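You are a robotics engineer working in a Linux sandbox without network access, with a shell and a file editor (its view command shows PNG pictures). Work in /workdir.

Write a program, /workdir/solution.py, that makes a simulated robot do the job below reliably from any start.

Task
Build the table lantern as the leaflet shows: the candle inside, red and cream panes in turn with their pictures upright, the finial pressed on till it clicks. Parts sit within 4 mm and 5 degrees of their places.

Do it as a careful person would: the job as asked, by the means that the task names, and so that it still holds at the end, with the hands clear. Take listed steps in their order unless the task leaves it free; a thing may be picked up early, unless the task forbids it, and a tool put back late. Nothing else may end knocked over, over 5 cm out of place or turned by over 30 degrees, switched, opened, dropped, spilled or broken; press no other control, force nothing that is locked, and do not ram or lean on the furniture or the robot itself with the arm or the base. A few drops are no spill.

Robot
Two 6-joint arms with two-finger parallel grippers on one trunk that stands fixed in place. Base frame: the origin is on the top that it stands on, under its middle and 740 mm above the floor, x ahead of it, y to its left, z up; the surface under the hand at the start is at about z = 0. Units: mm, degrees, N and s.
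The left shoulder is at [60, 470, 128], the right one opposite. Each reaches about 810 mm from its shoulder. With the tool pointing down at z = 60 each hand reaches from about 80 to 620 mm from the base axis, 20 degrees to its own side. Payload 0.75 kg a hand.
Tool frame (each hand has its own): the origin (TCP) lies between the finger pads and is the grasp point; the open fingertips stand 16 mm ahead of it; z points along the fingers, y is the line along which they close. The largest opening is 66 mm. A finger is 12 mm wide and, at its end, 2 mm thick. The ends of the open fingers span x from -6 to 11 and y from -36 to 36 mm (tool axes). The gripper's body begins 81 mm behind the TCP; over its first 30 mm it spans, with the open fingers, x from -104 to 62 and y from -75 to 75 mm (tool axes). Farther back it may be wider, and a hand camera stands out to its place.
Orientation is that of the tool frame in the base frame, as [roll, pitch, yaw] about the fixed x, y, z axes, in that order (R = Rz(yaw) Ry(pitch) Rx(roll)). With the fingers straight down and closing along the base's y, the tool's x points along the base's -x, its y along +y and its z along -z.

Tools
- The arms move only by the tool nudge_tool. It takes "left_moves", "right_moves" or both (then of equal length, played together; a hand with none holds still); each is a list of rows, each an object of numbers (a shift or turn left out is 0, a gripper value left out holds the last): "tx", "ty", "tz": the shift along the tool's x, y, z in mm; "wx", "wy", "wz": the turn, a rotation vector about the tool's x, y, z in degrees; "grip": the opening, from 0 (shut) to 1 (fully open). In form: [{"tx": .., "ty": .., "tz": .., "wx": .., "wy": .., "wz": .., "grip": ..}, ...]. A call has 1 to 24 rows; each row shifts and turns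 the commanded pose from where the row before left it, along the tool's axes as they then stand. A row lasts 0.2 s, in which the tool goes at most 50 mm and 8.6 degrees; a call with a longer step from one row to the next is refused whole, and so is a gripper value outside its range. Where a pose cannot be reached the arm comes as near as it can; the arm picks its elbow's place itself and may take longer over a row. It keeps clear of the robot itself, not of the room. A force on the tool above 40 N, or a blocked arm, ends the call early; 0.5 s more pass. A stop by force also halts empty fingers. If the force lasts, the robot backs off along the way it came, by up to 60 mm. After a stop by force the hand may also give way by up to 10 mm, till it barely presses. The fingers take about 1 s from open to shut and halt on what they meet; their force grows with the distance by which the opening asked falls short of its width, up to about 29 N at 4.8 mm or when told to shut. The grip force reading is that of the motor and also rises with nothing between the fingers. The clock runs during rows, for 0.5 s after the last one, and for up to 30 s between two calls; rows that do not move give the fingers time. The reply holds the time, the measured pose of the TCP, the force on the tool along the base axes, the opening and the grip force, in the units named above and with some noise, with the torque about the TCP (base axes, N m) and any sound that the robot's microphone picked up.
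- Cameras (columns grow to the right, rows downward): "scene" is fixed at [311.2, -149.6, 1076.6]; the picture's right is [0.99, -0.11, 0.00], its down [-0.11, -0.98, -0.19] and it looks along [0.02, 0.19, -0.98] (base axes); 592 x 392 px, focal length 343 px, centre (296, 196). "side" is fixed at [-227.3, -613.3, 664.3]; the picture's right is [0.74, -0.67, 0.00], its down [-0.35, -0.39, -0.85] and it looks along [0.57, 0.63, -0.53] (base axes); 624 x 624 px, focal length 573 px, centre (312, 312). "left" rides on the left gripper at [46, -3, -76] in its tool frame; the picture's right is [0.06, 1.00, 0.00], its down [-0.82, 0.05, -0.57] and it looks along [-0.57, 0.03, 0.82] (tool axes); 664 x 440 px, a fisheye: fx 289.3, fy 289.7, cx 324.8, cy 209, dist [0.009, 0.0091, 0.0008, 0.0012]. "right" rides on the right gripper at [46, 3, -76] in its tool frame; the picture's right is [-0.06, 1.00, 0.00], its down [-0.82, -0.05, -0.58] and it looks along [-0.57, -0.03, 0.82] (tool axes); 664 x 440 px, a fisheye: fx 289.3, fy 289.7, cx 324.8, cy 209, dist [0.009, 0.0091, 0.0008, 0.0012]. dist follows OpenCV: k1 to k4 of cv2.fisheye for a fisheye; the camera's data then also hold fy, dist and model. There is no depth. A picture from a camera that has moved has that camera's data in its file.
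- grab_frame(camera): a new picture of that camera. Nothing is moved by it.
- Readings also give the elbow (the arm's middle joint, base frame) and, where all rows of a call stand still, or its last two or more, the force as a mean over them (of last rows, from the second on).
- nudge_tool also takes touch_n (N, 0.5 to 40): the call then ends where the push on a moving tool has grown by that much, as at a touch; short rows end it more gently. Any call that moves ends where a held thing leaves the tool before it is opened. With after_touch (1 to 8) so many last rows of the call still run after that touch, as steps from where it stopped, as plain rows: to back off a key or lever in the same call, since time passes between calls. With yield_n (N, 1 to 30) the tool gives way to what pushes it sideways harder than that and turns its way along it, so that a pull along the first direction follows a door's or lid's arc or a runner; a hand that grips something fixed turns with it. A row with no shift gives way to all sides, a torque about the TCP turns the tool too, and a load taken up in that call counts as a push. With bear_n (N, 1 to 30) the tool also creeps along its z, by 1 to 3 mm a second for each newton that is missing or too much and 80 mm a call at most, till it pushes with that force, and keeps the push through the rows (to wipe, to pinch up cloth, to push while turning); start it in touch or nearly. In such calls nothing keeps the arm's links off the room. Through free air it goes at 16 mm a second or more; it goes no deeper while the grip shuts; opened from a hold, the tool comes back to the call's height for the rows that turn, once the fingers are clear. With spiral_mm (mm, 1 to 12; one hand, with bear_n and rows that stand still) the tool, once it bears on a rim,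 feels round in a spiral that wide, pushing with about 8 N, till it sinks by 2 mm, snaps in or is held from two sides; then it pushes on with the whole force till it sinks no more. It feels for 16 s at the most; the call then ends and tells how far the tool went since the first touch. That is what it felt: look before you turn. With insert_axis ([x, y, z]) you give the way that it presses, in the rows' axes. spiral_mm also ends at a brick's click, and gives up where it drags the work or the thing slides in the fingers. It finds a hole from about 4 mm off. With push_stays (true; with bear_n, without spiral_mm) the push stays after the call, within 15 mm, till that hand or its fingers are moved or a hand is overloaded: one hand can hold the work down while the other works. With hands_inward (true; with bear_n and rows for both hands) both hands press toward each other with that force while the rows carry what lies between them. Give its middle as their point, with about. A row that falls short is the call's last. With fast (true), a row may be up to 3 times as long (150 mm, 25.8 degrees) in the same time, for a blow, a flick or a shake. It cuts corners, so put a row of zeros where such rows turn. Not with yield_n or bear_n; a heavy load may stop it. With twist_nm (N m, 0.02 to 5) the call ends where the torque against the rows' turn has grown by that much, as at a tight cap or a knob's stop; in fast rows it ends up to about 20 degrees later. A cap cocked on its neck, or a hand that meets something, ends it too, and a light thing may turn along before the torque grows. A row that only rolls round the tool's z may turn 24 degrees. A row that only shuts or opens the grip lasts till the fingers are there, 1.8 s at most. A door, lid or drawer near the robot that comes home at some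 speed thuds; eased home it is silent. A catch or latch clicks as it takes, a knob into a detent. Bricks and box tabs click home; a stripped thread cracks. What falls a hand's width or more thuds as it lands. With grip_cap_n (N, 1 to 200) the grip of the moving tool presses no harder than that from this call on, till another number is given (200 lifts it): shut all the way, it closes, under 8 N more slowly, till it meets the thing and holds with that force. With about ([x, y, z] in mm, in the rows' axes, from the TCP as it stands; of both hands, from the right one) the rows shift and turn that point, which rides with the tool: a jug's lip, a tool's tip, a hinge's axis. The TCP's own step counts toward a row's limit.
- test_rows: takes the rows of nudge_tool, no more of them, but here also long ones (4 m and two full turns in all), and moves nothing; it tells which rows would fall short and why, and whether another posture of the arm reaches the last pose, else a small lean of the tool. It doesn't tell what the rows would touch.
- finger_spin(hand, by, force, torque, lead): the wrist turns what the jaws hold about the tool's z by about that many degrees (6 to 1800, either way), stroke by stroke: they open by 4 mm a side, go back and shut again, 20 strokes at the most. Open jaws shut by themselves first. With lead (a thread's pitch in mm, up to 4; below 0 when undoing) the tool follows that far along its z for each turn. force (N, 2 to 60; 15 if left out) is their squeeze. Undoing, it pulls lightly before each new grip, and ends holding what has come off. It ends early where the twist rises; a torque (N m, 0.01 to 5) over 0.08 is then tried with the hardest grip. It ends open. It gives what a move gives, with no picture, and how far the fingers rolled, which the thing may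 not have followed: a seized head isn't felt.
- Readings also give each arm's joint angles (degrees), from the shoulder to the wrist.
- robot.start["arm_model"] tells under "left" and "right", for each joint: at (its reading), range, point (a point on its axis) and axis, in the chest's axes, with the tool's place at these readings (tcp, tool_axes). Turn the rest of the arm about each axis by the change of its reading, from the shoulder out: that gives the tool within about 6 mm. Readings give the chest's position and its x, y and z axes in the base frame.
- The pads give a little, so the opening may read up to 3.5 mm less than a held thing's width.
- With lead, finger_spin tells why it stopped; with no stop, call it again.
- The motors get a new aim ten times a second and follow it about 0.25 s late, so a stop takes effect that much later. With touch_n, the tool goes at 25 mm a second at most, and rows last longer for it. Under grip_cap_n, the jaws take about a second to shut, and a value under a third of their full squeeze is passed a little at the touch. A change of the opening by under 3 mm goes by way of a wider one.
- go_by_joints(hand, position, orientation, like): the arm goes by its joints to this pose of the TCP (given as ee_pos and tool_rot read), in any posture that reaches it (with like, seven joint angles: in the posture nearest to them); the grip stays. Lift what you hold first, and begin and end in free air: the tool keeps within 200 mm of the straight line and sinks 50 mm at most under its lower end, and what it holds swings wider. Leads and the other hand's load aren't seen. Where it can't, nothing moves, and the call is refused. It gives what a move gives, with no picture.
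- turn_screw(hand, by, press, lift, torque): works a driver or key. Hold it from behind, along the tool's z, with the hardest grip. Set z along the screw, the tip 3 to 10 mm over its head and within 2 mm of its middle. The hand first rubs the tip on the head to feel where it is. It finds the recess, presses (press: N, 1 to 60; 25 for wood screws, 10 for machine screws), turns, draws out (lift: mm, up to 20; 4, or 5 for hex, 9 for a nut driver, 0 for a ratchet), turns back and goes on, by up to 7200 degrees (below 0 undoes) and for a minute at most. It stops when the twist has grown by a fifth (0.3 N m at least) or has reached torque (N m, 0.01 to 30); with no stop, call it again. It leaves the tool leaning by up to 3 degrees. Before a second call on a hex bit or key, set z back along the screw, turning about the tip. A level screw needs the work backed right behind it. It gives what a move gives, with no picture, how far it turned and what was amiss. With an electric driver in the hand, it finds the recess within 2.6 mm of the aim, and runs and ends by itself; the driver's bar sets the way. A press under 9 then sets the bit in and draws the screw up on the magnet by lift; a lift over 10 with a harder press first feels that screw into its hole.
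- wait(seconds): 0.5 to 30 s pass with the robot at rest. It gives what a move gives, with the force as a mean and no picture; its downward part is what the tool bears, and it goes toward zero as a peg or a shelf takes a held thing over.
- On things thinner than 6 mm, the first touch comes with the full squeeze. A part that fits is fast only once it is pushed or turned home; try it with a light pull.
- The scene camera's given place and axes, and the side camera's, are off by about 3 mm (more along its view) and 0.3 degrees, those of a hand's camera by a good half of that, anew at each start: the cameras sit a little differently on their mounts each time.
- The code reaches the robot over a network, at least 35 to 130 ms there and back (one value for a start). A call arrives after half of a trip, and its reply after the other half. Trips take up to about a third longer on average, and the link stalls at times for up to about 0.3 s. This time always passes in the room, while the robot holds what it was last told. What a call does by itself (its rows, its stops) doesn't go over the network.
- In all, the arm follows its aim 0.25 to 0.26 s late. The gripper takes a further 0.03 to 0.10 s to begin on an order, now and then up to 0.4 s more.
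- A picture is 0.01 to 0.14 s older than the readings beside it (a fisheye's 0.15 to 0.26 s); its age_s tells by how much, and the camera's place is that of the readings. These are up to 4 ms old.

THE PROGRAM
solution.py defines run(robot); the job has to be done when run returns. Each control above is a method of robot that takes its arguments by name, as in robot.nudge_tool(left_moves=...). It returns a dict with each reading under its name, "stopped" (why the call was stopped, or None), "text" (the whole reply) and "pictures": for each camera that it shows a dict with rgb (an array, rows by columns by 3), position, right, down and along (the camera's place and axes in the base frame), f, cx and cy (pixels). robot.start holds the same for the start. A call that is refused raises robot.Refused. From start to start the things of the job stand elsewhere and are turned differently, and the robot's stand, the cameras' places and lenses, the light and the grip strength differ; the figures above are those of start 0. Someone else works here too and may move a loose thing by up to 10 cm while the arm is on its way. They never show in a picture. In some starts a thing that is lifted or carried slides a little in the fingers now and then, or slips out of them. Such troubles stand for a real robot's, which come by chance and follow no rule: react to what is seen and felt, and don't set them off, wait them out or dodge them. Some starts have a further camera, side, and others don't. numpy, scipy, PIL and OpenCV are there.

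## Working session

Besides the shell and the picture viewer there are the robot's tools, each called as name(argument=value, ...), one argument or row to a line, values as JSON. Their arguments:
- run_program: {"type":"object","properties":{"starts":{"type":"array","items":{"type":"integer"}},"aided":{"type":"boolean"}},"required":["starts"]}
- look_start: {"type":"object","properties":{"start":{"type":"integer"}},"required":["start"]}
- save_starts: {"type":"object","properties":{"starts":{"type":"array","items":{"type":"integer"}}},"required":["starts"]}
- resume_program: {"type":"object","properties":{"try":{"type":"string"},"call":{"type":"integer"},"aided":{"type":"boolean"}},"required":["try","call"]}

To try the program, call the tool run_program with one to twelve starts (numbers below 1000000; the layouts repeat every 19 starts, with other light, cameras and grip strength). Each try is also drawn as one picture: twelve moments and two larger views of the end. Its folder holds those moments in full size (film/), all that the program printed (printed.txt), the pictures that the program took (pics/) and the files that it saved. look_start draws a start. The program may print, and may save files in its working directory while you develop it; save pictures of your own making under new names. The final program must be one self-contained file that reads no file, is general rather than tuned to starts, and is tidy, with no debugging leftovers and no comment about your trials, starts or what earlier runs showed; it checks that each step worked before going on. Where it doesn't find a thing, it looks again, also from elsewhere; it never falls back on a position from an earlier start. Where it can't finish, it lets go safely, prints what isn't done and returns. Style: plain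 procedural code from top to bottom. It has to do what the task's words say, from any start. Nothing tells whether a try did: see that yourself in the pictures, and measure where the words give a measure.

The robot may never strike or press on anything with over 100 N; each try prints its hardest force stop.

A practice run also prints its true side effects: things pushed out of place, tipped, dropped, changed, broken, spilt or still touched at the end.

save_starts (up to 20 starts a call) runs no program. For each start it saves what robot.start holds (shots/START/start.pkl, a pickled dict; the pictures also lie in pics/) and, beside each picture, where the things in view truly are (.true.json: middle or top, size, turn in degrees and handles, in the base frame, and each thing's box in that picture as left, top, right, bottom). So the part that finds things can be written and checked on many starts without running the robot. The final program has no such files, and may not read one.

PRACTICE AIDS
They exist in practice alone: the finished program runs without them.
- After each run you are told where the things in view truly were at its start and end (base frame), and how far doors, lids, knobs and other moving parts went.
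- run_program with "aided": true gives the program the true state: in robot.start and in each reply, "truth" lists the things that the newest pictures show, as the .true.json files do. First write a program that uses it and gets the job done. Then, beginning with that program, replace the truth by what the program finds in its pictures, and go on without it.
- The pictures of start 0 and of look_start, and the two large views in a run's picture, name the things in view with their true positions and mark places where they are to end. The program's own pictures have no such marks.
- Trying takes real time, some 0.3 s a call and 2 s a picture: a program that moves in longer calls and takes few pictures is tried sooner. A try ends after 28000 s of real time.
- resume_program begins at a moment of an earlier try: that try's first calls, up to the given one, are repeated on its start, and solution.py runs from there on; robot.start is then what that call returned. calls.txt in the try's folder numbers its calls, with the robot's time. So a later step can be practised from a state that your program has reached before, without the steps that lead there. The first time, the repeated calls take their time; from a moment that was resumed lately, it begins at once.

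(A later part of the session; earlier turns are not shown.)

```bash
cd /workdir; cat src/c_fit.py src/d_parts.py
```

```text
# ---------------------------------------------------------------- fitting outlines to pictures
# An outline is a function of the eye's place in the part's frame. It gives the visible edges as
# rows of nine numbers: a point, the edge's direction there, and a direction towards its darker
# side (zero where either side may be the darker).

def edge_line(a, b, dark=(0, 0, 0), step=2.5, trim=1.5):
    a, b = np.array(a, float), np.array(b, float)
    length = norm(b - a)
    count = max(1, int(round((length - 2 * trim) / step)) + 1)
    at = np.linspace(trim, length - trim, count) if count > 1 else np.array([length / 2])
    along = (b - a) / length
    return np.c_[a + at[:, None] * along, np.tile(np.r_[along, dark], (count, 1))]


def edge_circle(radius, z, count, dark=0.0):
    """dark is 1 where the outside is the darker, -1 where the inside is."""
    out = ring(1, 0, count)
    return np.c_[ring(radius, z, count), ring(1, 0, count, 90), dark * out]


def placed_edges(T, edges):
    R = T[:3, :3].T
    return np.c_[apply(T, edges[:, :3]), edges[:, 3:6] @ R, edges[:, 6:9] @ R]


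def visible_edges(view, outline, T, bodies):
    edges = outline(apply(inv(T), view['T'][:3, 3]))
    return edges[in_sight(view, apply(T, edges[:, :3]), bodies)]


def drawn_edges(view, edges, T):
    """Pixels of the edges, their normals in the picture, and the sign of the step in brightness."""
    edges = placed_edges(T, edges)
    pixels = project(view, edges[:, :3])
    along = project(view, edges[:, :3] + 0.2 * edges[:, 3:6]) - pixels
    normal = np.c_[-along[:, 1], along[:, 0]] / (norm(along, axis=1)[:, None] + 1e-9)
    dark = project(view, edges[:, :3] + 0.2 * edges[:, 6:9]) - pixels
    return pixels, normal, -np.sign((dark * normal).sum(1).round(6))


def edge_profiles(view, pixels, normal, sign, reach):
    """How clear an edge there is at each half pixel along the normals, from 0 to 1."""
    offsets = np.arange(-2 * np.ceil(reach) - 2, 2 * np.ceil(reach) + 3) / 2
    across = np.c_[normal[:, 1], -normal[:, 0]]
    line = pixels[:, None] + offsets[None, :, None] * normal[:, None]
    light = sum(sample(view['light'], line + k * across[:, None]) for k in (-1, 0, 1)) / 3
    step = light[:, 2:] - light[:, :-2]
    size = np.where(sign[:, None] * step.sum(2) < 0, 0.0, norm(step, axis=2))
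    colour = 255 * light ** (1 / GAMMA)
    contrast = norm(colour[:, 2:] - colour[:, :-2], axis=2)
    level = 3.0 + 0.07 * colour[:, 1:-1].mean(2)
    return offsets[1:-1], size, contrast ** 2 / (contrast ** 2 + level ** 2)


def nearest_edges(view, pixels, normal, sign, reach):
    """Offset along the normal and clearness of the best edge within reach of each pixel."""
    offsets, size, clear = edge_profiles(view, pixels, normal, sign, reach)
    peak = (size[:, 1:-1] >= size[:, :-2]) & (size[:, 1:-1] > size[:, 2:])
    worth = peak * clear[:, 1:-1] * np.exp(-0.5 * (offsets[1:-1] / (0.8 * reach)) ** 2)
    k, rows = worth.argmax(1) + 1, np.arange(len(pixels))
    a, b, c = size[rows, k - 1], size[rows, k], size[rows, k + 1]
    fine = np.clip(0.5 * (c - a) / np.maximum(2 * b - a - c, 1e-6), -0.5, 0.5)
    found = worth.max(1) > 0
    return offsets[k] + 0.5 * fine, np.where(found & (clear[rows, k] > 0.25), clear[rows, k], 0.0)


def pixel_rates(view, edges, T, normal):
    """How far each edge moves along its normal for each of six small motions of the part."""
    points = apply(T, edges[:, :3])
    here = project(view, points)
    slope = np.stack([((project(view, points + 0.1 * e) - here) * normal).sum(1) / 0.1 for e in np.eye(3)], 1)
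    return np.c_[slope, np.cross(points - T[:3, 3], slope) * DEG]


def ridge_maps(view):
    """For each of twelve directions, how clear an edge across it each pixel has, plain and signed."""
    if 'ridges' not in view:
        rgb = cv2.GaussianBlur(view['rgb'], (0, 0), 0.5)
        gx, gy = cv2.Sobel(rgb, -1, 1, 0, scale=0.125), cv2.Sobel(rgb, -1, 0, 1, scale=0.125)
        xx, xy, yy = (gx * gx).sum(2), (gx * gy).sum(2), (gy * gy).sum(2)
        level = (4.0 + 0.08 * rgb.mean(2)) ** 2
        plain, rising, falling = [], [], []
        for a in np.arange(12) * 15 * DEG:
            c, s = np.float32(np.cos(a)), np.float32(np.sin(a))
            across = c * c * xx + 2 * c * s * xy + s * s * yy
            clear = np.maximum(across - 2 * (xx + yy - across), 0) / (xx + yy + level)
            up = c * gx.sum(2) + s * gy.sum(2) > 0
            plain.append(clear)
            rising.append(clear * up)
            falling.append(clear * ~up)
        view['ridges'] = np.array([falling, plain, rising], np.float32)
    return view['ridges']


def edge_scores(view, pixels, normal, sign):
    """Mean clearness of edges for many tries at once; pixels is tries by edges by 2."""
    maps = ridge_maps(view)
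    k = np.round(np.arctan2(normal[:, 1], normal[:, 0]) / DEG / 15).astype(int) % 24
    kind = (np.where(k < 12, sign, -sign) + 1).astype(int)
    column = np.clip(pixels[..., 0] + 0.5, 0, maps.shape[3] - 1).astype(int)
    row = np.clip(pixels[..., 1] + 0.5, 0, maps.shape[2] - 1).astype(int)
    return maps[kind, k % 12, row, column].mean(-1)


def rough_poses(view, outline, T, spread, bodies, keep=4, tries=6000):
    """The best few of many poses around T. The columns of spread are motions of one sigma."""
    edges = visible_edges(view, outline, T, bodies)
    if len(edges) < 12:
        return [T]
    edges = edges[np.linspace(0, len(edges) - 1, min(len(edges), 160)).astype(int)]
    pixels, normal, sign = drawn_edges(view, edges, T)
    rate = np.stack([pixel_rates(view, edges, T, np.tile(e, (len(edges), 1))) @ spread for e in np.eye(2)], 1)
    sizes, axes = np.linalg.eigh(np.einsum('nak,nal->kl', rate, rate) / len(edges))
    finer = axes * np.minimum(1, 1.5 / np.sqrt(np.maximum(sizes, 1e-9)))
    random = np.random.default_rng(0)
    z = random.standard_normal((tries, spread.shape[1])) * 1.2
    z[0] = 0
    for width in (2.0, 1.0, 0.5, 0.0):
        score = edge_scores(view, pixels + np.einsum('nak,tk->tna', rate, z), normal, sign)
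        z = z[np.argsort(-(score - 0.004 * (z * z).sum(1)))]
        if width:
            z = np.r_[z[:60], np.repeat(z[:60], 25, 0) + width * random.standard_normal((1500, len(sizes))) @ finer.T]
    best = []
    for candidate in z[:600]:
        if all(norm(rate @ (candidate - other), axis=1).mean() > 2.5 for other in best):
            best.append(candidate)
            if len(best) == keep:
                break
    return [moved(T, spread @ b) for b in best]


def refine(views, outline, T, prior, spread, bodies, reaches=(3.5, 2.5, 1.8, 1.5)):
    """Pulls the outline onto the pictures' edges. Gives the pose, the share of edges met and more."""
    z = np.linalg.lstsq(spread, gap(T, prior), rcond=None)[0]
    result = dict(T=T, share=0.0, count=0, score=0.0, spread=spread)
    for reach in reaches:
        rates, offsets, clear = [], [], []
        for view in views:
            edges = visible_edges(view, outline, T, bodies)
            if len(edges):
                pixels, normal, sign = drawn_edges(view, edges, T)
                offset, clearness = nearest_edges(view, pixels, normal, sign, reach)
                rates.append(pixel_rates(view, edges, T, normal) @ spread)
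                offsets.append(offset)
                clear.append(clearness)
        if sum(map(len, offsets)) < 8:
            return result
        rates, offsets, clear = np.concatenate(rates), np.concatenate(offsets), np.concatenate(clear)
        step = np.zeros(len(z))
        for cut in (1.3 * reach, reach, 0.8 * reach):
            weight = clear * np.maximum(1 - ((offsets - rates @ step) / cut) ** 2, 0) ** 2
            knowledge = (rates.T * weight) @ rates + np.eye(len(z))
            step = np.linalg.solve(knowledge, (rates.T * weight) @ offsets - z)
        z = z + step
        T = moved(prior, spread @ z)
    met = clear * np.exp(-0.5 * ((offsets - rates @ step) / 0.7) ** 2)
    return dict(T=T, share=(met > 0.25).mean(), count=len(met), score=met.mean() - 0.004 * z @ z,
                spread=spread @ np.linalg.cholesky(inv(knowledge)))


def fit(views, outline, T, spread, bodies=(), search=True):
    """The pose near T at which the outline best meets the pictures' edges."""
    starts = [T] + (rough_poses(views[0], outline, T, spread, bodies) if search else [])
    return max((refine(views, outline, start, T, spread, bodies) for start in starts), key=lambda r: r['score'])


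def spread_of(shift, turn, T=None, about=None):
    """Motions of one sigma of the part at T: shifts along the base axes, turns about a point."""
    spread = np.diag(np.r_[np.broadcast_to(shift, 3), np.broadcast_to(turn, 3)].astype(float))
    if about is not None:
        spread[:3, 3:] = np.cross(spread[3:, 3:].T * DEG, T[:3, 3] - about).T
    return spread


# ---------------------------------------------------------------- the parts' shapes

DECK = 26.0
PLINTH_RADIUS, FLANGE_RADIUS, FLANGE_TOP = 82.0, 88.0, 8.0
HOLE_RING, HOLE_RADIUS, WELL_RADIUS = 66.0, 4.9, 20.0
SLOT_RING, SLOT_HALF_LENGTH, SLOT_HALF_WIDTH = 57.13, 25.6, 3.1
FLOOR = 12.0

FINGER = [solid([(9, -0.7, 17.5), (-3, -0.7, 17.5), (9, 3, 17.5), (-3, 3, 17.5),
                 (18, 0.5, -33), (-18, 0.5, -33), (18, 24, -31), (-18, 24, -31)]),
          solid(np.r_[box(-18, 18, 0.5, 24, -34, -31), box(-29, 29, 3, 28, -56, -44), box(-29, 29, 3, 45, -80, -70)])]


def finger_bodies(tool, opening):
    sides = [tool @ np.diag([1, s, 1, 1]) @ pose((0, opening / 2, 0)) for s in (1, -1)]
    return [(piece, side) for side in sides for piece in FINGER]


def cavity_rims():
    """The rims of the slots, the holes and the well, each with a test for being inside it."""
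    rims = []
    a, b = SLOT_HALF_WIDTH, SLOT_HALF_LENGTH
    slot = np.concatenate([edge_line((s * a, -b, 0), (s * a, b, 0), (-s, 0, 0)) for s in (1, -1)]
                          + [edge_line((-a, s * b, 0), (a, s * b, 0), (0, -s, 0), 1.2) for s in (1, -1)])
    for k in range(6):
        rims.append((flat(0, 0, DECK, 30 + 60 * k) @ flat(SLOT_RING, 0), slot,
                     lambda p: np.minimum(a - np.abs(p[:, 0]), b - np.abs(p[:, 1]))))
        rims.append((flat(0, 0, DECK, 60 * k) @ flat(HOLE_RING, 0), edge_circle(HOLE_RADIUS, 0, 14, -1),
                     lambda p: HOLE_RADIUS - norm(p[:, :2], axis=1)))
    rims.append((flat(0, 0, DECK), edge_circle(WELL_RADIUS, 0, 40, -1), lambda p: WELL_RADIUS - norm(p[:, :2], axis=1)))
    return rims


def prism_edges(radius, z, dark=0.0):
    corners = ring(radius, z)
    return np.concatenate([edge_line(corners[k], corners[(k + 1) % 6], dark * ring(1, 0, 6, 30)[k], 3.5, 3) for k in range(6)])


RIMS = cavity_rims()
DECK_EDGES = prism_edges(PLINTH_RADIUS, DECK)
FOOT_EDGES = prism_edges(FLANGE_RADIUS, 0)


def plinth_outline(eye):
    """Rims count where a broad band of dark wall lies next to them."""
    edges = []
    clear = 0.009 * norm(eye - (0, 0, DECK))
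    for T, rim, inside in RIMS:
        seen_from = apply(inv(T), eye)
        wall = np.ones(len(rim), bool)
        for depth in (0.15, clear):
            p = rim[:, :3] + depth * rim[:, 6:9]
            wall &= inside(p + (p - seen_from) * (DECK - FLOOR) / max(seen_from[2], 1.0)) < 0
        edges.append(placed_edges(T, rim[wall]))
    outward = np.cross(DECK_EDGES[:, 3:6], (0, 0, 1))
    slope = ((eye - DECK_EDGES[:, :3]) * outward).sum(1) / max(eye[2] - DECK, 1.0)
    flange = (FLANGE_RADIUS - PLINTH_RADIUS) * 0.866 + slope * (DECK - FLANGE_TOP)
    edges.append(DECK_EDGES[(flange < 0) | (slope * (DECK - FLANGE_TOP) > clear)])
    return np.concatenate(edges)


def turned_part(profile, creases=(), dark=0.0, step=2.0):
    """Outline and bodies of a round part with this profile of (radius, height), from the foot up."""
    profile = np.array([(0, profile[0][1])] + list(profile) + [(0, profile[-1][1])], float)
    runs = np.diff(profile, axis=0)
    normals = np.c_[runs[:, 1], -runs[:, 0]] / norm(runs, axis=1)[:, None]
    bodies = [(solid(np.r_[ring(max(r0 - 0.2, 0.1), z0 + 0.1, 20), ring(max(r1 - 0.2, 0.1), z1 - 0.1, 20)]), np.eye(4))
              for (r0, z0), (r1, z1) in zip(profile, profile[1:]) if z1 - z0 > 0.5]

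    def outline(eye):
        edges = []
        bearing, distance = np.arctan2(eye[1], eye[0]), np.hypot(eye[0], eye[1]) + 1e-6
        for k in range(1, len(runs)):
            (r, z), (nr, nz) = profile[k], normals[k]
            if normals[k - 1, 0] * nz - normals[k - 1, 1] * nr > 0.05 and r > 2:
                circle = edge_circle(r, z, int(max(16, 7 * r / step)))
                out = np.cross(circle[:, 3:6], (0, 0, 1))
                facing = [((eye - circle[:, :3]) * (n[0] * out + (0, 0, n[1]))).sum(1) > 0 for n in normals[k - 1:k + 1]]
                rim = facing[0] != facing[1]
                circle[rim, 6:9] = dark * (normals[k - 1, 0] * out[rim] + (0, 0, normals[k - 1, 1])
                                           + nr * out[rim] + (0, 0, nz))
                edges.append(circle[rim | (facing[0] & facing[1] & (z in creases))])
            cosine = (r * nr + (z - eye[2]) * nz) / (distance * max(nr, 1e-6))
            if abs(cosine) < 1 and norm(runs[k]) > 3:
                for a in bearing + np.arccos(cosine) * np.array([1, -1]):
                    out = np.array([np.cos(a), np.sin(a), 0])
                    edges.append(edge_line(r * out + (0, 0, z), profile[k + 1, 0] * out + (0, 0, profile[k + 1, 1]),
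                                           dark * out, 1.5 * step, 1.0))
        edges = np.concatenate(edges)
        return edges[~hidden(eye, edges[:, :3], bodies)]

    hull = solid(np.concatenate([ring(r + 1.5, z + s, 8) for r, z in profile for s in (-1.5, 1.5)]))
    return outline, hull


def box_edges(corners, step):
    """The twelve edges of a box, each with the normals of the two faces that meet there."""
    middle, edges = corners.mean(0), []
    for i, a in enumerate(corners):
        for axis, bit in enumerate((4, 2, 1)):
            if not i & bit:
                faces = np.delete(np.diag(np.sign(a - middle)), axis, 0)
                edges.append((edge_line(a, corners[i | bit], -faces.sum(0), step, 1.0), faces))
    return edges


PANE_HEIGHT, PANE_HALF_WIDTH, PANE_HALF_THICKNESS, PANE_FRAME = 113.0, 25.0, 2.5, 2.0
PANE_CORNERS = box(-PANE_HALF_THICKNESS, PANE_HALF_THICKNESS, -PANE_HALF_WIDTH, PANE_HALF_WIDTH, 0, PANE_HEIGHT)
PANE_EDGES = box_edges(PANE_CORNERS, 2.0)
PANE_BODY = solid(box(-4, 4, -26.5, 26.5, -1.5, PANE_HEIGHT + 1.5))


def pane_outline(eye):
    edges = [line for line, faces in PANE_EDGES if ((faces @ (eye - line[0, :3])) > 0).sum() == 1]
    x, y = np.sign(eye[0]) * PANE_HALF_THICKNESS, PANE_HALF_WIDTH - PANE_FRAME
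    if abs(eye[0]) > 0.08 * norm(eye):
        edges += [edge_line((x, s * y, PANE_FRAME), (x, s * y, PANE_HEIGHT - PANE_FRAME), (0, s, 0), 3.0) for s in (1, -1)]
    return np.concatenate(edges)


POST_HEIGHT, PEG = 124.0, 12.0
post_outline, POST_BODY = turned_part(
    [(2.5, 0), (4.3, 3), (4.3, PEG), (6.5, PEG), (6.5, 28), (6, 28), (6, 96), (6.5, 96), (6.5, POST_HEIGHT - PEG),
     (4.3, POST_HEIGHT - PEG), (4.3, POST_HEIGHT - 3), (2.5, POST_HEIGHT)], dark=-1.0, step=1.2)
candle_outline, CANDLE_BODY = turned_part(
    [(19, 0), (19, 57), (2, 57), (3.7, 63), (0.6, 75)], creases=(57,))
finial_outline, FINIAL_BODY = turned_part(
    [(12, 0), (12.3, 15), (5, 20), (8.5, 27.5), (0.6, 39)], step=1.2)

BAR_TOP, BAR_HALF_LENGTH = 19.0, 132.0
BARS = [(-105.0, 14.5), (0.0, 12.5), (90.0, 12.5)]
BAR_EDGES = [edge for x, half in BARS
             for edge in box_edges(box(x - half, x + half, -BAR_HALF_LENGTH, BAR_HALF_LENGTH, 5, BAR_TOP), 4.0)]
BAR_BODIES = [solid(box(x - half + 0.5, x + half - 0.5, -131, 131, 4, BAR_TOP - 0.3)) for x, half in BARS]


def rack_outline(eye):
    edges = []
    for line, faces in BAR_EDGES:
        if faces[1, 2] > 0:
            side = faces[0] @ (eye - line[0, :3]) / norm(eye - line[:, :3], axis=1) ** 2
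            edges.append(np.c_[line[:, :6], np.outer(side > 0, faces[0])][(side < 0) | (side > 6e-4)])
    return np.concatenate(edges)
```

```bash
cd /workdir; cat src/e_kin.py src/f_arm.py; cat /tmp/exp.py
```

```text
# ---------------------------------------------------------------- the arms' kinematics

JOINTS = [0, 1, 3, 4, 5, 6]


def make_chain(start, side):
    model = start['arm_model'][side]
    chest = from_axes(start['chest axes'], start['chest position'])
    axes = np.array(model['axis'], float)[JOINTS] @ chest[:3, :3].T
    return dict(axes=axes / norm(axes, axis=1)[:, None], points=apply(chest, np.array(model['point'])[JOINTS]),
                at=np.array(model['at'], float)[JOINTS], range=np.array(model['range'], float)[JOINTS],
                tool=chest @ from_axes(model['tool_axes'], model['tcp']))


def links(chain, q):
    """The tool's pose, and the joints' axes and points, at the joint angles q."""
    T, axes, points = np.eye(4), np.empty((6, 3)), np.empty((6, 3))
    for j in range(6):
        axes[j], points[j] = T[:3, :3] @ chain['axes'][j], T[:3, :3] @ chain['points'][j] + T[:3, 3]
        step = pose(turn=chain['axes'][j] * (q[j] - chain['at'][j]))
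        step[:3, 3] = chain['points'][j] - step[:3, :3] @ chain['points'][j]
        T = T @ step
    return T @ chain['tool'], axes, points


def forward(chain, q):
    return links(chain, q)[0]


def joint_rates(chain, q, point=None):
    """The tool's pose, and the motion of a point on it for a degree of each joint."""
    T, axes, points = links(chain, q)
    point = T[:3, 3] if point is None else point
    return T, np.r_[np.cross(axes, point - points).T * DEG, axes.T]


def solve(chain, T, q):
    """The joint angles near q that put the tool at T, or None."""
    q = np.array(q, float)
    for _ in range(30):
        here, rates = joint_rates(chain, q)
        miss = gap(T, here)
        if np.abs(miss).max() < 2e-3:
            return q
        step = np.linalg.solve(rates.T @ rates + 1e-4 * np.eye(6), rates.T @ miss)
        q += step / max(1, np.abs(step).max() / 20)
    return None


def grip_pose(position, yaw, pitch=0.0):
    """The tool pointing down, its camera behind it as seen along yaw, its tip pitched ahead."""
    return flat(*position, yaw) @ pose(turn=(0, 180 - pitch, 0))


def rows_between(A, B, stride=40.0, swing=7.0):
    turn = turn_of(inv(A) @ B)
    shift = B[:3, 3] - A[:3, 3]
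    count = int(max(1, np.ceil(norm(shift) / stride), np.ceil(norm(turn) / swing)))
    rows = []
    for k in range(count):
        step = (A @ pose(turn=turn * k / count))[:3, :3].T @ shift / count
        rows.append(dict(zip(('tx', 'ty', 'tz', 'wx', 'wy', 'wz'), map(float, np.r_[step, turn / count]))))
    return rows


def read_pose(reply, side):
    T = pose(reply[side + '_ee_pos'])
    T[:3, :3] = Rotation.from_euler('xyz', reply[side + '_tool_rot'], degrees=True).as_matrix()
    return T


# ---------------------------------------------------------------- where the hands truly are
# The joints' readings, the arms' feet and the hand cameras' mounts are all a little off. These
# errors are estimated together with the places of the large things, from every picture of them.

SIDES = ('left', 'right')
ERRORS = {'left': slice(0, 18), 'right': slice(18, 36), 'plinth': slice(36, 39), 'rack': slice(39, 42), 'roof': slice(42, 45)}
ARM_DOUBT = [1.0, 0.7, 0.7, 2.2, 2.2, 2.5] + [1.3] * 3 + [0.2] * 3 + [1.5] * 3 + [0.3] * 3


def make_world(robot):
    world = dict(robot=robot, reply=robot.start, x=np.zeros(45), level={'plinth': 0.0, 'rack': 0.0, 'roof': 0.0},
                 P=np.diag(np.array(ARM_DOUBT * 2 + [100.0] * 9) ** 2))
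    for side in SIDES:
        tool = read_pose(robot.start, side)
        world[side] = dict(chain=make_chain(robot.start, side), aim=tool, held=None,
                           camera=inv(tool) @ make_view(robot.start['pictures'][side])['T'],
                           lag=np.array([[-0.2, -1.0, -0.45, -0.6, -0.3, -0.2], [0.2, 0.1, 0.45, 0.6, 0.3, 0.2]]))
    take_reply(world, robot.start)
    return world


def take_reply(world, reply):
    world['reply'] = reply
    for side in SIDES:
        arm, tool = world[side], read_pose(reply, side)
        angles = np.array(reply[side + '_joint angles'], float)[JOINTS]
        exact = solve(arm['chain'], tool, angles)
        arm['q'] = exact if exact is not None and np.abs(exact - angles).max() < 1.5 else angles
        arm['opening'] = reply[side + '_width']


def foot_error(world, side, x):
    foot = pose(world[side]['chain']['points'][0])
    return foot @ pose(x[12:15], x[15:18]) @ inv(foot)


def tool_pose(world, side, q=None, x=None):
    x = (world['x'] if x is None else x)[ERRORS[side]]
    q = world[side]['q'] if q is None else q
    return foot_error(world, side, x) @ forward(world[side]['chain'], q + x[:6])


def camera_mount(world, side, x=None):
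    x = (world['x'] if x is None else x)[ERRORS[side]]
    return world[side]['camera'] @ pose(x[6:9], x[9:12])


def joints_for(world, side, T, near):
    """The joint readings at which the tool truly stands at T, or None."""
    x = world['x'][ERRORS[side]]
    q = solve(world[side]['chain'], inv(foot_error(world, side, x)) @ T, near + x[:6])
    return None if q is None else q - x[:6]


def thing_pose(world, name, x=None):
    a, b, yaw = (world['x'] if x is None else x)[ERRORS[name]]
    return flat(a, b, world['level'][name], yaw)


def set_thing(world, name, T, shift, turn):
    k = ERRORS[name]
    world['x'][k] = T[0, 3], T[1, 3], yaw_of(T)
    world['P'][k, :] = world['P'][:, k] = 0
    world['P'][k, k] = np.diag([shift, shift, turn]) ** 2


def loosen(world, name, shift, turn):
    """Allows for a thing having been nudged."""
    world['P'][ERRORS[name], ERRORS[name]] += np.diag([shift, shift, turn]) ** 2


def error_rates(world, view, point, x, name=None):
    """How a thing at the point seems to move in a hand's picture with each of the errors."""
    side = view['side']
    rates = np.zeros((6, len(x)))
    camera = tool_pose(world, side, view['q'], x) @ camera_mount(world, side, x)
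    foot = pose(world[side]['chain']['points'][0])
    rigid = [np.block([[T[:3, :3], np.cross(T[:3, :3].T * DEG, point - T[:3, 3]).T], [np.zeros((3, 3)), T[:3, :3]]])
             for T in (camera, foot)]
    rates[:, ERRORS[side]] = -np.hstack([joint_rates(world[side]['chain'], view['q'] + x[ERRORS[side]][:6], point)[1]] + rigid)
    if name:
        rates[[0, 1, 5], np.arange(len(x))[ERRORS[name]]] = 1
    return rates


def unexplained(view, T):
    slack = spread_of(0.5, 0.25, T, view['T'][:3, 3])
    return slack @ slack.T + np.diag([0.1] * 3 + [0.1] * 3) ** 2


def doubt(world, view, T, name=None, extra=np.zeros((6, 6))):
    """One-sigma motions by which a thing may seem out of its expected place T in a hand's picture."""
    rates = error_rates(world, view, T[:3, 3], world['x'], name)
    return np.linalg.cholesky(rates @ world['P'] @ rates.T + unexplained(view, T) + extra @ extra.T)


def learn(world, view, name, found):
    """Takes in that a hand's picture showed the named thing as found."""
    side, x = view['side'], world['x']
    in_camera = inv(view['T']) @ found['T']
    noise = 2 * found['spread'] @ found['spread'].T + unexplained(view, found['T'])
    for _ in range(3):
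        seen = tool_pose(world, side, view['q'], x) @ camera_mount(world, side, x) @ in_camera
        rates = error_rates(world, view, seen[:3, 3], x, name)
        gain = world['P'] @ rates.T @ inv(rates @ world['P'] @ rates.T + noise)
        x = world['x'] + gain @ (gap(seen, thing_pose(world, name, x)) + rates @ (x - world['x']))
    P = world['P'] - gain @ rates @ world['P']
    world['x'], world['P'] = x, (P + P.T) / 2
    aim_view(world, view)
    found['T'] = view['T'] @ in_camera


def aim_view(world, view):
    view['tool'] = tool_pose(world, view['side'], view['q'])
    view['T'] = view['tool'] @ camera_mount(world, view['side'])
    view['blocks'] = finger_bodies(view['tool'], view['opening'])


def hand_view(world, side):
    """A picture from a hand's camera once the arm has come to rest."""
    take_reply(world, world['robot'].wait(seconds=0.5))
    view = make_view(world['robot'].grab_frame(camera=side)['pictures'][side])
    view.update(side=side, q=world[side]['q'].copy(), opening=world[side]['opening'])
    aim_view(world, view)
    return view


# ---------------------------------------------------------------- moving
# A joint stays stuck till its aim is some way off, and then trails it by that much. arm['lag'] holds
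# this lag for moving backwards and forwards; it is added to every aim and learned anew from each move.

def send(world, side, aims, still=0, **options):
    """Plays the aims (poses in the terms of the readings). False if the robot stopped early."""
    arm, rows = world[side], []
    for aim in aims:
        rows += rows_between(arm['aim'], aim, 48.0, 8.4)
        arm['aim'] = aim
    rows += [dict(tx=0.0)] * still
    for k in range(0, len(rows), 24):
        reply = world['robot'].nudge_tool(**{side + '_moves': rows[k:k + 24]}, **options)
        take_reply(world, reply)
        if reply['stopped']:
            arm['aim'] = read_pose(reply, side)
            return False
    return True


def set_grip(world, side, opening, still=1, **options):
    rows = [dict(grip=float(np.clip(opening / 66.0, 0, 1)))] + [dict(tx=0.0)] * still
    take_reply(world, world['robot'].nudge_tool(**{side + '_moves': rows}, **options))


def drive(world, side, path, still=0, learning=True):
    """Moves the joints through the readings in path, with their lag made good."""
    arm = world[side]
    path = np.array([arm['q']] + list(path))
    way, turning_point, aims = np.zeros(6), path[0].copy(), []
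    for q in path[1:]:
        change = q - turning_point
        moving = (np.abs(change) > 0.02) | (change * way > 0)
        way = np.where(moving, np.sign(change), way)
        turning_point = np.where(moving, q, turning_point)
        aim = turning_point + arm['lag'].mean(0) + way * (arm['lag'][1] - arm['lag'][0]) / 2
        aims.append(forward(arm['chain'], aim))
    done = send(world, side, aims, still)
    if done and learning:
        for j in np.flatnonzero(way):
            k, seen = int(way[j] > 0), aim[j] - arm['q'][j]
            stuck = way[j] * (arm['q'][j] - path[0, j]) < 0.03 and abs(path[-1, j] - path[0, j]) < 1
            change = np.clip(seen - arm['lag'][k, j], -1, 1)
            arm['lag'][k, j] += change * (1.0 if stuck else 0.6)
        arm['lag'] = arm['lag'].mean(0) + np.outer([-1, 1], np.clip(np.diff(arm['lag'], axis=0)[0] / 2, 0.08, LAG_LIMIT))
    return done


LAG_LIMIT = np.array([0.5, 1.4, 1.0, 1.0, 0.7, 0.5])


def line_path(world, side, poses, stride=30.0, swing=6.0, start=None):
    """Joint readings along straight lines through the poses, or None if one is out of reach."""
    q = world[side]['q'] if start is None else start
    here, path = tool_pose(world, side, q), []
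    for T in poses:
        d = gap(T, here)
        count = int(max(1, np.ceil(norm(d[:3]) / stride), np.ceil(norm(d[3:]) / swing)))
        for k in range(count):
            q = joints_for(world, side, moved(here, d * (k + 1) / count), q)
            if q is None:
                return None
            path.append(q)
        here = T
    return path


import pickle
np.set_printoptions(precision=2,suppress=True,linewidth=200)
LOG=[]
def truth(r,name,near=None):
    t=[a for a in r['truth'] if a['name']==name] if isinstance(r['truth'],list) else None
    if near is not None: t.sort(key=lambda a:norm(np.array(a['centre'][:2])-near[:2]))
    return t[0]
def go(w,h,T,tol=3.0,stride=30,n=6):
    drive(w,h,line_path(w,h,[T],stride),1)
    for k in range(n):
        e=gap(T,tool_pose(w,h))
        if norm(e[:3])<tol: break
        drive(w,h,line_path(w,h,[T]))
    print('go',h,T[:3,3],k,gap(tool_pose(w,h),T),w['reply']['stopped'],w['reply'][h+'_contact_force'])
def see(w,h,names,tag=''):
    v=hand_view(w,h);out={}
    for name in names:
        T=thing_pose(w,name)
        f=fit([v],{'plinth':plinth_outline,'rack':rack_outline}[name],T,1.5*doubt(w,v,T,name),w['bodies'])
        g=gap(f['T'],T)
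        if f['share']>.6 and f['count']>60: learn(w,v,name,f)
        print(' see',name,'%.2f %d'%(f['share'],f['count']),g,w['x'][ERRORS[name]],w['x'][ERRORS[h]][:9])
        out[name]=f
    LOG.append(dict(tag=tag,v={k:a for k,a in v.items() if k not in('light','ridges','rgb')},rgb=v['rgb'].astype(np.uint8),out=out))
    return v,out
def run(robot):
    try: run2(robot)
    finally: pickle.dump(LOG,open('log.pkl','wb'))
def run2(robot):
    w=make_world(robot);print(type(robot.start['truth']))
    set_thing(w,'plinth',flat(184,33,0,-25),4,1);set_thing(w,'rack',flat(346,310,0,0),4,1)
    K=flat(346,310,0,0)
    w['bodies']=[(PANE_BODY,K@flat(x,y,5)) for x in(0,90) for y in(-90,0,90)]+[(POST_BODY,K@flat(-105,y,7)) for y in np.arange(6)*45-112.5]
    h='left'
    for a in [((300,330,230),0),((300,250,210),-60),((230,130,220),-70),((200,60,170),0,-10),((200,80,170),50),((180,70,170),-120,10)]:
        go(w,h,grip_pose(*a),5);see(w,h,['plinth','rack'],'cal')
    go(w,h,grip_pose((200,100,240),-30),10)
    G=grip_pose((346,220,160),0,20);go(w,h,G,2);v,o=see(w,h,['rack'],'over')
    pane=o['rack']['T']@flat(0,-90,5)
    f=fit([v],pane_outline,pane,spread_of([1,1,.5],[.5,1,.5]),[(b,o['rack']['T']) for b in BAR_BODIES]);print('pane',f['share'],f['count'],gap(f['T'],pane));LOG[-1]['out']['pane']=f
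    pane=f['T'];grasp=grip_pose((0,0,103),0,20)
    go(w,h,pane@raised(grasp,35),1.5);go(w,h,pane@grasp,1.0,10)
    v,o=see(w,h,['rack'],'at')
    set_grip(w,h,0,3);print('width',w[h]['opening'],w['reply'][h+'_finger_force'])
    v,o=see(w,h,['rack'],'gripped')
    inhand=inv(v['tool'])@pane
    go(w,h,raised(pane@grasp,30),3,8)
    go(w,h,raised(pane@grasp,140),5)
    def held(tag,names=[]):
        nonlocal inhand
        v,o=see(w,h,names,tag);T=v['tool']@inhand
        f=fit([v],pane_outline,T,spread_of(1.5,2,T,v['tool'][:3,3]));LOG[-1]['out']['pane']=f
        new=inv(v['tool'])@f['T'];print(' held %.2f %d'%(f['share'],f['count']),motion(inv(inhand)@new),motion(new@grasp),np.sqrt((f['spread']**2).sum(1)));inhand=new
        return o
    held('held')
    go(w,h,grip_pose((330,20,240),-40,20),5);held('held')
    go(w,h,grip_pose((330,0,170),-60,20),5);held('held')
    go(w,'right',grip_pose((330,-250,200),0,0),10);go(w,'right',grip_pose((340,-90,70),80,55),10);see(w,'right',[],'obs')
    go(w,'right',grip_pose((330,-250,200),50,20),10)
    for k in (4,):
        slot=flat(0,0,DECK,30+60*k)@flat(SLOT_RING,0)
        P=thing_pose(w,'plinth');print('slot yaw',yaw_of(P@slot))
        go(w,h,grip_pose((250,0,200),-80,20),5)
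        for dz in (30,8,4):
            go(w,h,raised(P@slot,dz)@inv(inhand),1.0,15);w['bodies']=[(PANE_BODY,tool_pose(w,h)@inhand)];P=held('slot',['plinth'])['plinth']['T']
        for dz in (2,0,-2,-4,-6,-8,-10,-12,-14,-16,-18):
            drive(w,h,line_path(w,h,[raised(P@slot,dz)@inv(inhand)]),0,learning=dz>0)
            print(dz,motion(inv(P@slot)@tool_pose(w,h)@inhand),w['reply'][h+'_contact_force'])
        held('in',['plinth'])
        set_grip(w,h,66,2);go(w,h,raised(tool_pose(w,h),60),5,10);see(w,h,['plinth'],'after')
    print(w[h]['lag'])
```

```bash
cd /workdir; cat runs/005_start14/printed.txt; cat dv.py dev.py mont.py mk.py
```

```text
<class 'list'>
go left [300. 330. 230.] 0 [ 1.1  1.3  0.   0.5 -0.4 -0.2] None [-0.7, -0.2, 3.2]
 see plinth 1.00 142 [ 29.1  -21.06   6.38  -2.05  -2.43   2.91] [184.23  31.82 -24.84] [ 0.11  0.06  0.18 -0.69  2.39 -2.4   0.13  0.   -0.05]
 see rack 0.85 245 [-3.78 -9.67 -2.01 -0.34  0.05  0.98] [343.98 305.6    0.73] [-0.27 -0.02 -0.05 -1.08  2.77 -3.02  0.23  0.22 -0.1 ]
go left [300. 250. 210.] 0 [0.52 0.15 1.06 0.05 0.01 0.16] None [-3.9, 4.1, -3.0]
 see plinth 0.98 128 [-1.36 -2.85 -1.43  0.06 -0.39  0.15] [183.64  35.03 -24.87] [-0.59 -0.02 -0.09 -0.95  2.94 -3.41  0.21 -0.09 -0.4 ]
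 see rack 0.84 182 [-1.36  8.45  0.72  0.23  0.06  0.04] [344.73 308.53   0.38] [-0.36  0.21 -0.33 -0.9   2.9  -3.56  1.25  0.81  0.29]
go left [230. 130. 220.] 0 [-0.28  2.22 -2.46  0.83 -0.33 -0.08] None [-3.1, 6.5, -4.1]
 see plinth 1.00 250 [-1.07 -4.98  0.75 -0.48 -0.27  0.13] [182.48  33.16 -24.91] [-0.51  0.01 -0.17 -0.7   3.19 -3.47  1.17  0.54  0.29]
 see rack 0.82 79 [-0.71 -0.03 -0.36 -0.01  0.12 -0.05] [342.76 310.05   0.57] [-0.52  0.   -0.15 -0.73  3.19 -3.51  1.14  0.54  0.3 ]
go left [200.  60. 170.] 0 [ 1.29 -0.71 -1.25  0.   -0.43  0.12] None [-1.6, 5.2, -1.8]
 see plinth 1.00 259 [ 0.14  0.98  1.11 -0.15  0.01  0.18] [182.7   33.18 -24.95] [-0.56  0.24 -0.36 -0.74  3.2  -3.63  0.88  0.16  0.03]
 see rack 1.00 45 [-1.31  3.65 -0.71 -0.11  0.08  0.26] [343.24 309.66   0.5 ] [-0.56  0.24 -0.36 -0.74  3.2  -3.63  0.88  0.16  0.03]
go left [200.  80. 170.] 0 [ 1.36  1.33 -4.45  0.63  0.07  0.18] None [3.2, -9.5, 1.2]
 see plinth 1.00 188 [-0.9   1.35  1.23 -0.11  0.02  0.07] [182.48  33.27 -24.93] [-0.63  0.32 -0.46 -0.7   3.24 -3.7   0.66 -0.46 -0.24]
 see rack 0.95 170 [-1.59  4.07 -0.75 -0.18  0.26  0.13] [343.55 310.86   0.39] [-0.54  0.52 -0.65 -0.9   3.29 -3.71  0.72 -0.9  -0.66]
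go left [180.  70. 170.] 0 [-0.72  0.9  -1.12  0.45  0.2  -0.04] None [-3.3, 7.1, -2.8]
 see plinth 1.00 322 [-1.15 -2.29  0.61 -0.19 -0.22 -0.06] [182.02  32.76 -24.95] [-0.58  0.47 -0.46 -0.84  3.17 -3.63  0.59 -1.1  -1.41]
 see rack 0.00 0 [0. 0. 0. 0. 0. 0.] [342.77 311.16   0.52] [-0.58  0.47 -0.46 -0.84  3.17 -3.63  0.59 -1.1  -1.41]
go left [200. 100. 240.] 0 [-1.39 -0.16  0.12  0.22 -0.29 -0.3 ] None [-2.4, 7.6, -3.4]
go left [346. 220. 160.] 2 [ 0.98  0.46  1.17 -0.05 -0.21  0.23] None [-0.9, 0.4, 1.6]
 see rack 0.89 142 [ 0.52  3.01 -1.62 -0.18 -0.07 -0.07] [342.68 312.13   0.52] [-0.47  0.48 -0.48 -0.93  3.2  -3.43  0.33 -0.76 -1.62]
pane 0.6307692307692307 195 [ 0.2  -1.73 -0.17 -0.06 -0.12 -0.12]
go left [343.49 222.27 141.83] 0 [-0.35  0.44 -0.52  0.26  0.3  -0.01] None [0.8, -0.1, 2.5]
go left [343.61 222.15 106.83] 1 [ 0.24 -0.25 -0.04 -0.33 -0.05  0.06] None [0.3, -0.1, 2.8]
 see rack 0.94 99 [ 0.2   1.09 -1.33 -0.02  0.21 -0.11] [342.72 312.48   0.49] [-0.43  0.5  -0.52 -0.97  3.25 -3.37  0.2  -0.65 -1.61]
width 48.4 33.2
 see rack 0.82 101 [-0.77  0.67  0.92  0.31  0.04  0.09] [342.57 312.44   0.53] [-0.42  0.48 -0.56 -0.97  3.29 -3.34  0.24 -0.8  -1.45]
go left [343.61 222.15 136.83] 0 [ 1.76  0.42 -0.87 -0.1   0.05  0.07] None [0.1, -1.0, -5.5]
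go left [343.61 222.15 246.83] 0 [-3.2  -0.55  0.4   0.04  0.01 -0.35] None [0.7, -0.6, -4.6]
 held 0.62 205 [-0.33 -1.23  1.07 -0.15  0.27  0.02] [-0.22 -0.14 -1.46  0.04  0.55  0.04] [0.13 0.13 0.16 0.14 0.14 0.41]
go left [330.  20. 240.] 0 [-1.06 -1.67 -2.96  0.46 -0.01 -0.19] None [-3.2, 7.1, -2.6]
 held 0.66 208 [ 0.16 -0.3  -2.67 -0.2  -0.11 -0.05] [ 0.76 -0.07  1.02  0.24  0.44  0.02] [0.12 0.12 0.17 0.13 0.14 0.37]
go left [330.   0. 170.] 0 [ 1.11  1.37 -0.73 -0.13  0.24  0.1 ] None [-0.1, 0.6, 3.1]
 held 0.69 207 [-0.03  0.    0.01  0.04 -0.    0.08] [ 0.79 -0.15  1.    0.17  0.43 -0.04] [0.12 0.12 0.16 0.13 0.13 0.38]
go right [ 330. -250.  200.] 0 [-0.3 -1.3  1.1 -0.9 -0.6 -0. ] None [-6.2, -5.4, -3.8]
go right [340. -90.  70.] 0 [ 4.1  -3.7  -2.3  -0.59 -0.48 -0.72] None [-4.5, -5.0, 2.8]
go right [ 330. -250.  200.] 0 [-1.7  -1.8  -0.8  -0.33 -0.09  0.1 ] None [1.4, 0.7, -5.0]
slot yaw -114.87597829606955
go left [250.   0. 200.] 1 [-0.05 -0.26 -2.13  0.41  0.04  0.11] None [4.5, -11.1, 2.2]
go left [157.6  -19.88 160.21] 2 [ 0.43 -0.22  0.75 -0.04 -0.09 -0.24] None [1.2, -3.0, -2.5]
 see plinth 1.00 101 [-0.79 -0.95  0.82 -0.22  0.07 -0.13] [181.58  32.3  -24.87] [-0.45  0.52 -0.54 -0.92  3.26 -3.36  0.26 -0.82 -1.71]
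 held 0.68 207 [-0.3  -0.01  0.11  0.01  0.02 -0.05] [ 0.99 -0.17  0.8   0.18  0.46  0.  ] [0.11 0.12 0.16 0.13 0.12 0.38]
go left [157.02 -20.32 138.83] 2 [-0.13 -0.37 -0.1  -0.02 -0.04  0.06] None [0.3, -1.1, -1.0]
 see plinth 1.00 87 [-0.79 -0.55  0.46 -0.13  0.06 -0.04] [181.51  32.28 -24.87] [-0.48  0.54 -0.52 -0.89  3.24 -3.39  0.28 -0.84 -1.84]
 held 0.57 208 [ 0.19  0.02  0.28  0.01 -0.35  0.05] [ 1.3  -0.16  0.39  0.16  0.11 -0.04] [0.15 0.25 0.21 0.25 0.14 0.51]
go left [156.75 -20.72 134.25] 1 [ 0.72  0.21 -0.64  0.3  -0.09  0.02] None [2.1, -6.2, -1.9]
 see plinth 1.00 85 [-0.6  -0.51  0.5  -0.14  0.03 -0.08] [181.48  32.26 -24.87] [-0.49  0.56 -0.51 -0.87  3.23 -3.4   0.29 -0.86 -1.93]
 held 0.65 208 [-0.75 -0.04 -0.36 -0.07  0.67 -0.18] [ 1.   -0.08  0.89  0.29  0.78  0.1 ] [0.12 0.14 0.17 0.16 0.14 0.41]
2 [ 0.12 -0.45  0.95 -0.2  -0.05 -0.07] [2.8, -11.2, -0.2]
0 [-0.99 -0.43 -1.32 -0.12  0.16 -0.04] [1.0, -3.5, 1.8]
-2 [-0.84 -0.14 -1.44 -0.02  0.17  0.11] [1.1, -2.4, 7.5]
-4 [ 0.24 -0.58 -3.48  0.17 -0.02  0.07] [1.2, -3.7, 4.2]
-6 [ 0.27 -0.63 -5.48  0.16 -0.03 -0.03] [1.1, -2.2, 3.7]
-8 [ 0.47 -0.81 -7.47  0.15 -0.04 -0.14] [0.2, -2.3, 3.8]
-10 [ 0.02 -0.76 -9.65  0.14  0.06 -0.15] [0.9, -2.7, 3.9]
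-12 [  0.11  -0.74 -11.36   0.14  -0.05  -0.06] [2.2, -5.1, 4.2]
-14 [ -0.2   -0.66 -12.74   0.05   0.04   0.  ] [-0.7, 1.5, 2.2]
-16 [  0.24  -0.67 -16.39   0.24  -0.15   0.17] [1.0, -3.3, 3.6]
-18 [  0.14  -0.65 -17.37   0.23  -0.05   0.07] [-3.0, 8.6, 0.2]
 see plinth 1.00 109 [-0.57 -0.26  0.22 -0.1  -0.04 -0.01] [181.43  32.28 -24.87] [-0.51  0.56 -0.5  -0.85  3.22 -3.41  0.32 -0.87 -1.98]
 held 0.56 209 [ 0.63  0.08  0.37  0.03 -0.65 -0.16] [ 1.36 -0.05  0.36  0.31  0.13  0.27] [0.17 0.22 0.19 0.22 0.15 0.47]
go left [156.01 -20.02 172.85] 0 [ 0.46  1.17  2.32  0.05 -0.28  0.05] None [0.7, -1.4, -3.4]
 see plinth 1.00 60 [-0.   -0.22  0.42 -0.09 -0.01 -0.01] [181.43  32.28 -24.87] [-0.51  0.56 -0.5  -0.85  3.22 -3.41  0.32 -0.87 -1.98]
[[-0.18 -1.68 -0.48  0.71 -0.29 -0.3 ]
 [ 0.05 -0.22  0.41  1.05 -0.13 -0.14]]
from core import *
import core,pickle,json,glob,os,time,sys
from dev import gam,grid,save,plot,poseT,JJ
from scipy.optimize import least_squares
np.set_printoptions(precision=2,suppress=True,linewidth=220)
def loadpic(f):
    c=json.load(open(f.replace('.png','.json'))); c['rgb']=cv2.imread(f)[:,:,::-1].copy(); return c
def show(view,items,s=2,boxp=None,pad=15,bodies=()):
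    "items: (outline,T) pairs or point arrays"
    P=[]
    for it in items:
        if isinstance(it,tuple):
            e=visible_edges(view,it[0],it[1],it[2] if len(it)>2 else bodies);P.append(project(view,apply(it[1],e[:,:3])))
        else: P.append(project(view,it))
    im=gam(np.clip(view['rgb'],0,255))
    if boxp is None:
        A=np.concatenate(P) if P else np.zeros((0,2))
        boxp=(0,0,im.shape[1],im.shape[0]) if len(A)==0 else (max(0,int(A[:,0].min())-pad),max(0,int(A[:,1].min())-pad),int(A[:,0].max())+pad,int(A[:,1].max())+pad)
    x0,y0,x1,y1=boxp
    im=cv2.resize(im[y0:y1,x0:x1],None,fx=s,fy=s,interpolation=cv2.INTER_CUBIC)
    for uv,col in zip(P,[(0,255,0),(0,255,255),(255,0,255),(255,255,0)]*9):
        for u,v in uv:
            if abs(u)<5000 and abs(v)<5000: cv2.circle(im,(int(((u-x0+.5)*s-.5)*8),int(((v-y0+.5)*s-.5)*8)),4,col,-1,cv2.LINE_AA,3)
    return im
def rect(view,T,a,b,ra,rb,s=5,step=10):
    A,B=np.meshgrid(np.arange(ra[0]*s,ra[1]*s)/s,np.arange(rb[0]*s,rb[1]*s)/s)
    X=apply(T,A[...,None]*np.array(a,float)+B[...,None]*np.array(b,float))
    im=np.clip(cv2.remap(view['rgb'],project(view,X).astype(np.float32),None,cv2.INTER_CUBIC),0,255)
    return grid(im,ra,rb,s,step)
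import numpy as np, cv2, pickle, json, glob, os
from scipy.spatial.transform import Rotation as Rot
from scipy.optimize import least_squares
from scipy import ndimage
np.set_printoptions(precision=2,suppress=True,linewidth=200)
def T_(R=np.eye(3),p=(0,0,0)):
    T=np.eye(4);T[:3,:3]=R;T[:3,3]=p;return T
def Rz(a): return Rot.from_euler('z',a,degrees=True).as_matrix()
def rv(v): return Rot.from_rotvec(v,degrees=True).as_matrix()
def vec(T): return np.r_[T[:3,3],Rot.from_matrix(T[:3,:3]).as_rotvec(degrees=True)]
def mat(v): return T_(rv(v[3:]),v[:3])
inv=np.linalg.inv
def ap(T,P): return P@T[:3,:3].T+T[:3,3]
def camT(c):
    R=np.array([c['right'],c['down'],c['along']],float).T
    U,_,V=np.linalg.svd(R); return T_(U@V,c['position'])
def load(f):
    c=json.load(open(f.replace('.png','.json'))); c['rgb']=cv2.imread(f)[:,:,::-1].copy(); c['T']=camT(c); return c
def proj(c,X):
    if c.get('dist') is not None and c.get('model')=='fisheye':
        r=np.hypot(X[...,0],X[...,1])+1e-9; t=np.arctan2(r,X[...,2]); k=c['dist'];t2=t*t
        s=t*(1+t2*(k[0]+t2*(k[1]+t2*(k[2]+t2*k[3]))))/r
    else: s=1/X[...,2]
    return np.stack([c['f']*X[...,0]*s+c['cx'],c.get('fy',c['f'])*X[...,1]*s+c['cy']],-1)
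def ray(c,uv):
    uv=np.asarray(uv,float);x=(uv[...,0]-c['cx'])/c['f'];y=(uv[...,1]-c['cy'])/c.get('fy',c['f'])
    if c.get('model')=='fisheye':
        d=np.hypot(x,y)+1e-9;t=d.copy();k=c['dist']
        for _ in range(8):
            t2=t*t;t=d/(1+t2*(k[0]+t2*(k[1]+t2*(k[2]+t2*k[3]))))
        return np.stack([x/d*np.sin(t),y/d*np.sin(t),np.cos(t)],-1)
    v=np.stack([x,y,np.ones_like(x)],-1);return v/np.linalg.norm(v,axis=-1,keepdims=True)
def samp(im,uv):
    uv=np.asarray(uv,np.float32)
    return cv2.remap(im,uv[...,0],uv[...,1],cv2.INTER_LINEAR,borderMode=cv2.BORDER_REPLICATE)
def plane(c,Tco,o,a,b,ra,rb,s=4):
    "picture rectified onto a plane (object frame); Tco object->camera"
    A,B=np.meshgrid(np.arange(ra[0]*s,ra[1]*s)/s,np.arange(rb[0]*s,rb[1]*s)/s)
    X=np.array(o,float)+A[...,None]*np.array(a,float)+B[...,None]*np.array(b,float)
    uv=proj(c,ap(Tco,X)).astype(np.float32)
    return cv2.remap(c['rgb'],uv[...,0],uv[...,1],cv2.INTER_CUBIC)
def gam(im): return (255*(im/255.)**0.7).astype(np.uint8)
def grid(im,ra,rb,s,step=10):
    im=np.ascontiguousarray(gam(im))
    for a in range(int(np.ceil(ra[0]/step))*step,int(ra[1]),step):
        x=int((a-ra[0])*s);im[:,x]=(im[:,x]*0.6+np.array([0,100,100])).astype(np.uint8);cv2.putText(im,str(a),(x+1,10),0,0.35,(255,255,255))
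    for b in range(int(np.ceil(rb[0]/step))*step,int(rb[1]),step):
        y=int((b-rb[0])*s);im[y]=(im[y]*0.6+np.array([0,100,100])).astype(np.uint8);cv2.putText(im,str(b),(0,y-1),0,0.35,(255,255,255))
    return im
def save(f,ims,nc=None):
    if isinstance(ims,np.ndarray): ims=[ims]
    nc=nc or len(ims)
    H=max(i.shape[0] for i in ims);W=max(i.shape[1] for i in ims)
    ims=[cv2.copyMakeBorder(np.ascontiguousarray(i),0,H-i.shape[0],0,W-i.shape[1],0) for i in ims]
    while len(ims)%nc: ims.append(ims[0]*0)
    cv2.imwrite(f,np.vstack([np.hstack(ims[i:i+nc]) for i in range(0,len(ims),nc)])[:,:,::-1])
def over(c,uvs,s=2,box=None,cols=((0,255,0),(0,255,255),(255,0,255),(255,255,0))):
    im=gam(c['rgb'])
    if box is None: box=(0,0,im.shape[1],im.shape[0])
    x0,y0,x1,y1=box
    im=cv2.resize(im[y0:y1,x0:x1],None,fx=s,fy=s,interpolation=cv2.INTER_CUBIC)
    if isinstance(uvs,np.ndarray): uvs=[uvs]
    for uv,col in zip(uvs,cols):
        for u,v in uv:
            if np.isfinite(u) and abs(u)<5000 and abs(v)<5000: cv2.circle(im,(int(((u-x0+.5)*s-.5)*8),int(((v-y0+.5)*s-.5)*8)),6,col,-1,cv2.LINE_AA,3)
    return im
def rpy(a): return Rot.from_euler('xyz',a,degrees=True).as_matrix()
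def poseT(r,h): return T_(rpy(r[h+'_tool_rot']),r[h+'_ee_pos'])
JJ=[0,1,3,4,5,6]
def fk(m,q,jac=False):
    T=T_(p=(0,0,128.));ax=[];pt=[]
    for k,j in enumerate(JJ):
        a=np.array(m['axis'][j],float);a/=np.linalg.norm(a);p=np.array(m['point'][j],float)
        ax.append(T[:3,:3]@a);pt.append(ap(T,p))
        R=rv(a*(q[k]-m['at'][j]));T=T@T_(R,p-R@p)
    A=np.array(m['tool_axes'],float).T;U,_,V=np.linalg.svd(A)
    T=T@T_(U@V,m['tcp'])
    if jac: return T,np.array([np.r_[np.cross(a,T[:3,3]-p)*np.pi/180,a] for a,p in zip(ax,pt)]).T
    return T
def diff(A,B): return np.r_[A[:3,3]-B[:3,3],Rot.from_matrix(A[:3,:3]@B[:3,:3].T).as_rotvec(degrees=True)]
def ik(m,T,q):
    q=np.array(q,float)
    for _ in range(20):
        F,J=fk(m,q,True);d=np.linalg.solve(J,diff(T,F));q+=np.clip(d,-20,20)
        if abs(d).max()<1e-5:break
    return q
def plot(series,W=600,H=300,title='',line=True):
    im=np.full((H,W,3),255,np.uint8);cols=[(200,0,0),(0,0,220),(0,140,0),(200,0,200),(0,150,150),(120,120,0)]
    X=np.concatenate([np.asarray(s[0],float) for s in series]);Y=np.concatenate([np.asarray(s[1],float) for s in series])
    x0,x1,y0,y1=np.nanmin(X),np.nanmax(X)+1e-9,np.nanmin(Y),np.nanmax(Y)+1e-9
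    f=lambda x,y:(int(45+(x-x0)/(x1-x0)*(W-55)),int(H-20-(y-y0)/(y1-y0)*(H-40)))
    for t in np.linspace(0,1,5):
        y=y0+t*(y1-y0);x=x0+t*(x1-x0)
        cv2.line(im,f(x0,y),f(x1,y),(220,220,220));cv2.putText(im,'%.2f'%y,(0,f(x0,y)[1]),0,0.35,(0,0,0))
        cv2.putText(im,'%.1f'%x,(f(x,y0)[0]-20,H-5),0,0.35,(0,0,0))
    for (x,y),c in zip(series,cols*5):
        p=[f(a,b) for a,b in zip(x,y) if np.isfinite(b)]
        for a in p: cv2.circle(im,a,2,c,-1)
        if line:
            for a,b in zip(p,p[1:]): cv2.line(im,a,b,c,1,cv2.LINE_AA)
    cv2.putText(im,title,(60,12),0,0.45,(0,0,0));return im
import sys,cv2,numpy as np
# mont.py out ncols scale file[:x0,y0,x1,y1] ...
out,nc,sc=sys.argv[1],int(sys.argv[2]),float(sys.argv[3])
ims=[]
for a in sys.argv[4:]:
    f,_,c=a.partition(':'); im=cv2.imread(f)
    if c:
        x0,y0,x1,y1=map(int,c.split(',')); im=im[y0:y1,x0:x1]
    im=(255*(im/255.)**0.75).astype(np.uint8)
    ims.append(cv2.resize(im,None,fx=sc,fy=sc,interpolation=cv2.INTER_CUBIC if sc>=1 else cv2.INTER_AREA))
H=max(i.shape[0] for i in ims);W=max(i.shape[1] for i in ims)
ims=[cv2.copyMakeBorder(i,0,H-i.shape[0],0,W-i.shape[1],0) for i in ims]
while len(ims)%nc: ims.append(ims[0]*0)
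cv2.imwrite(out,np.vstack([np.hstack(ims[i:i+nc]) for i in range(0,len(ims),nc)]))
import sys,glob
fs=sorted(glob.glob('/workdir/src/[a-y]_*.py'))
src=''.join(open(f).read() for f in fs)
open('/workdir/core.py','w').write(src)
if len(sys.argv)>1: open('/workdir/solution.py','w').write(src+''.join(open(a).read() for a in sys.argv[1:]))
```

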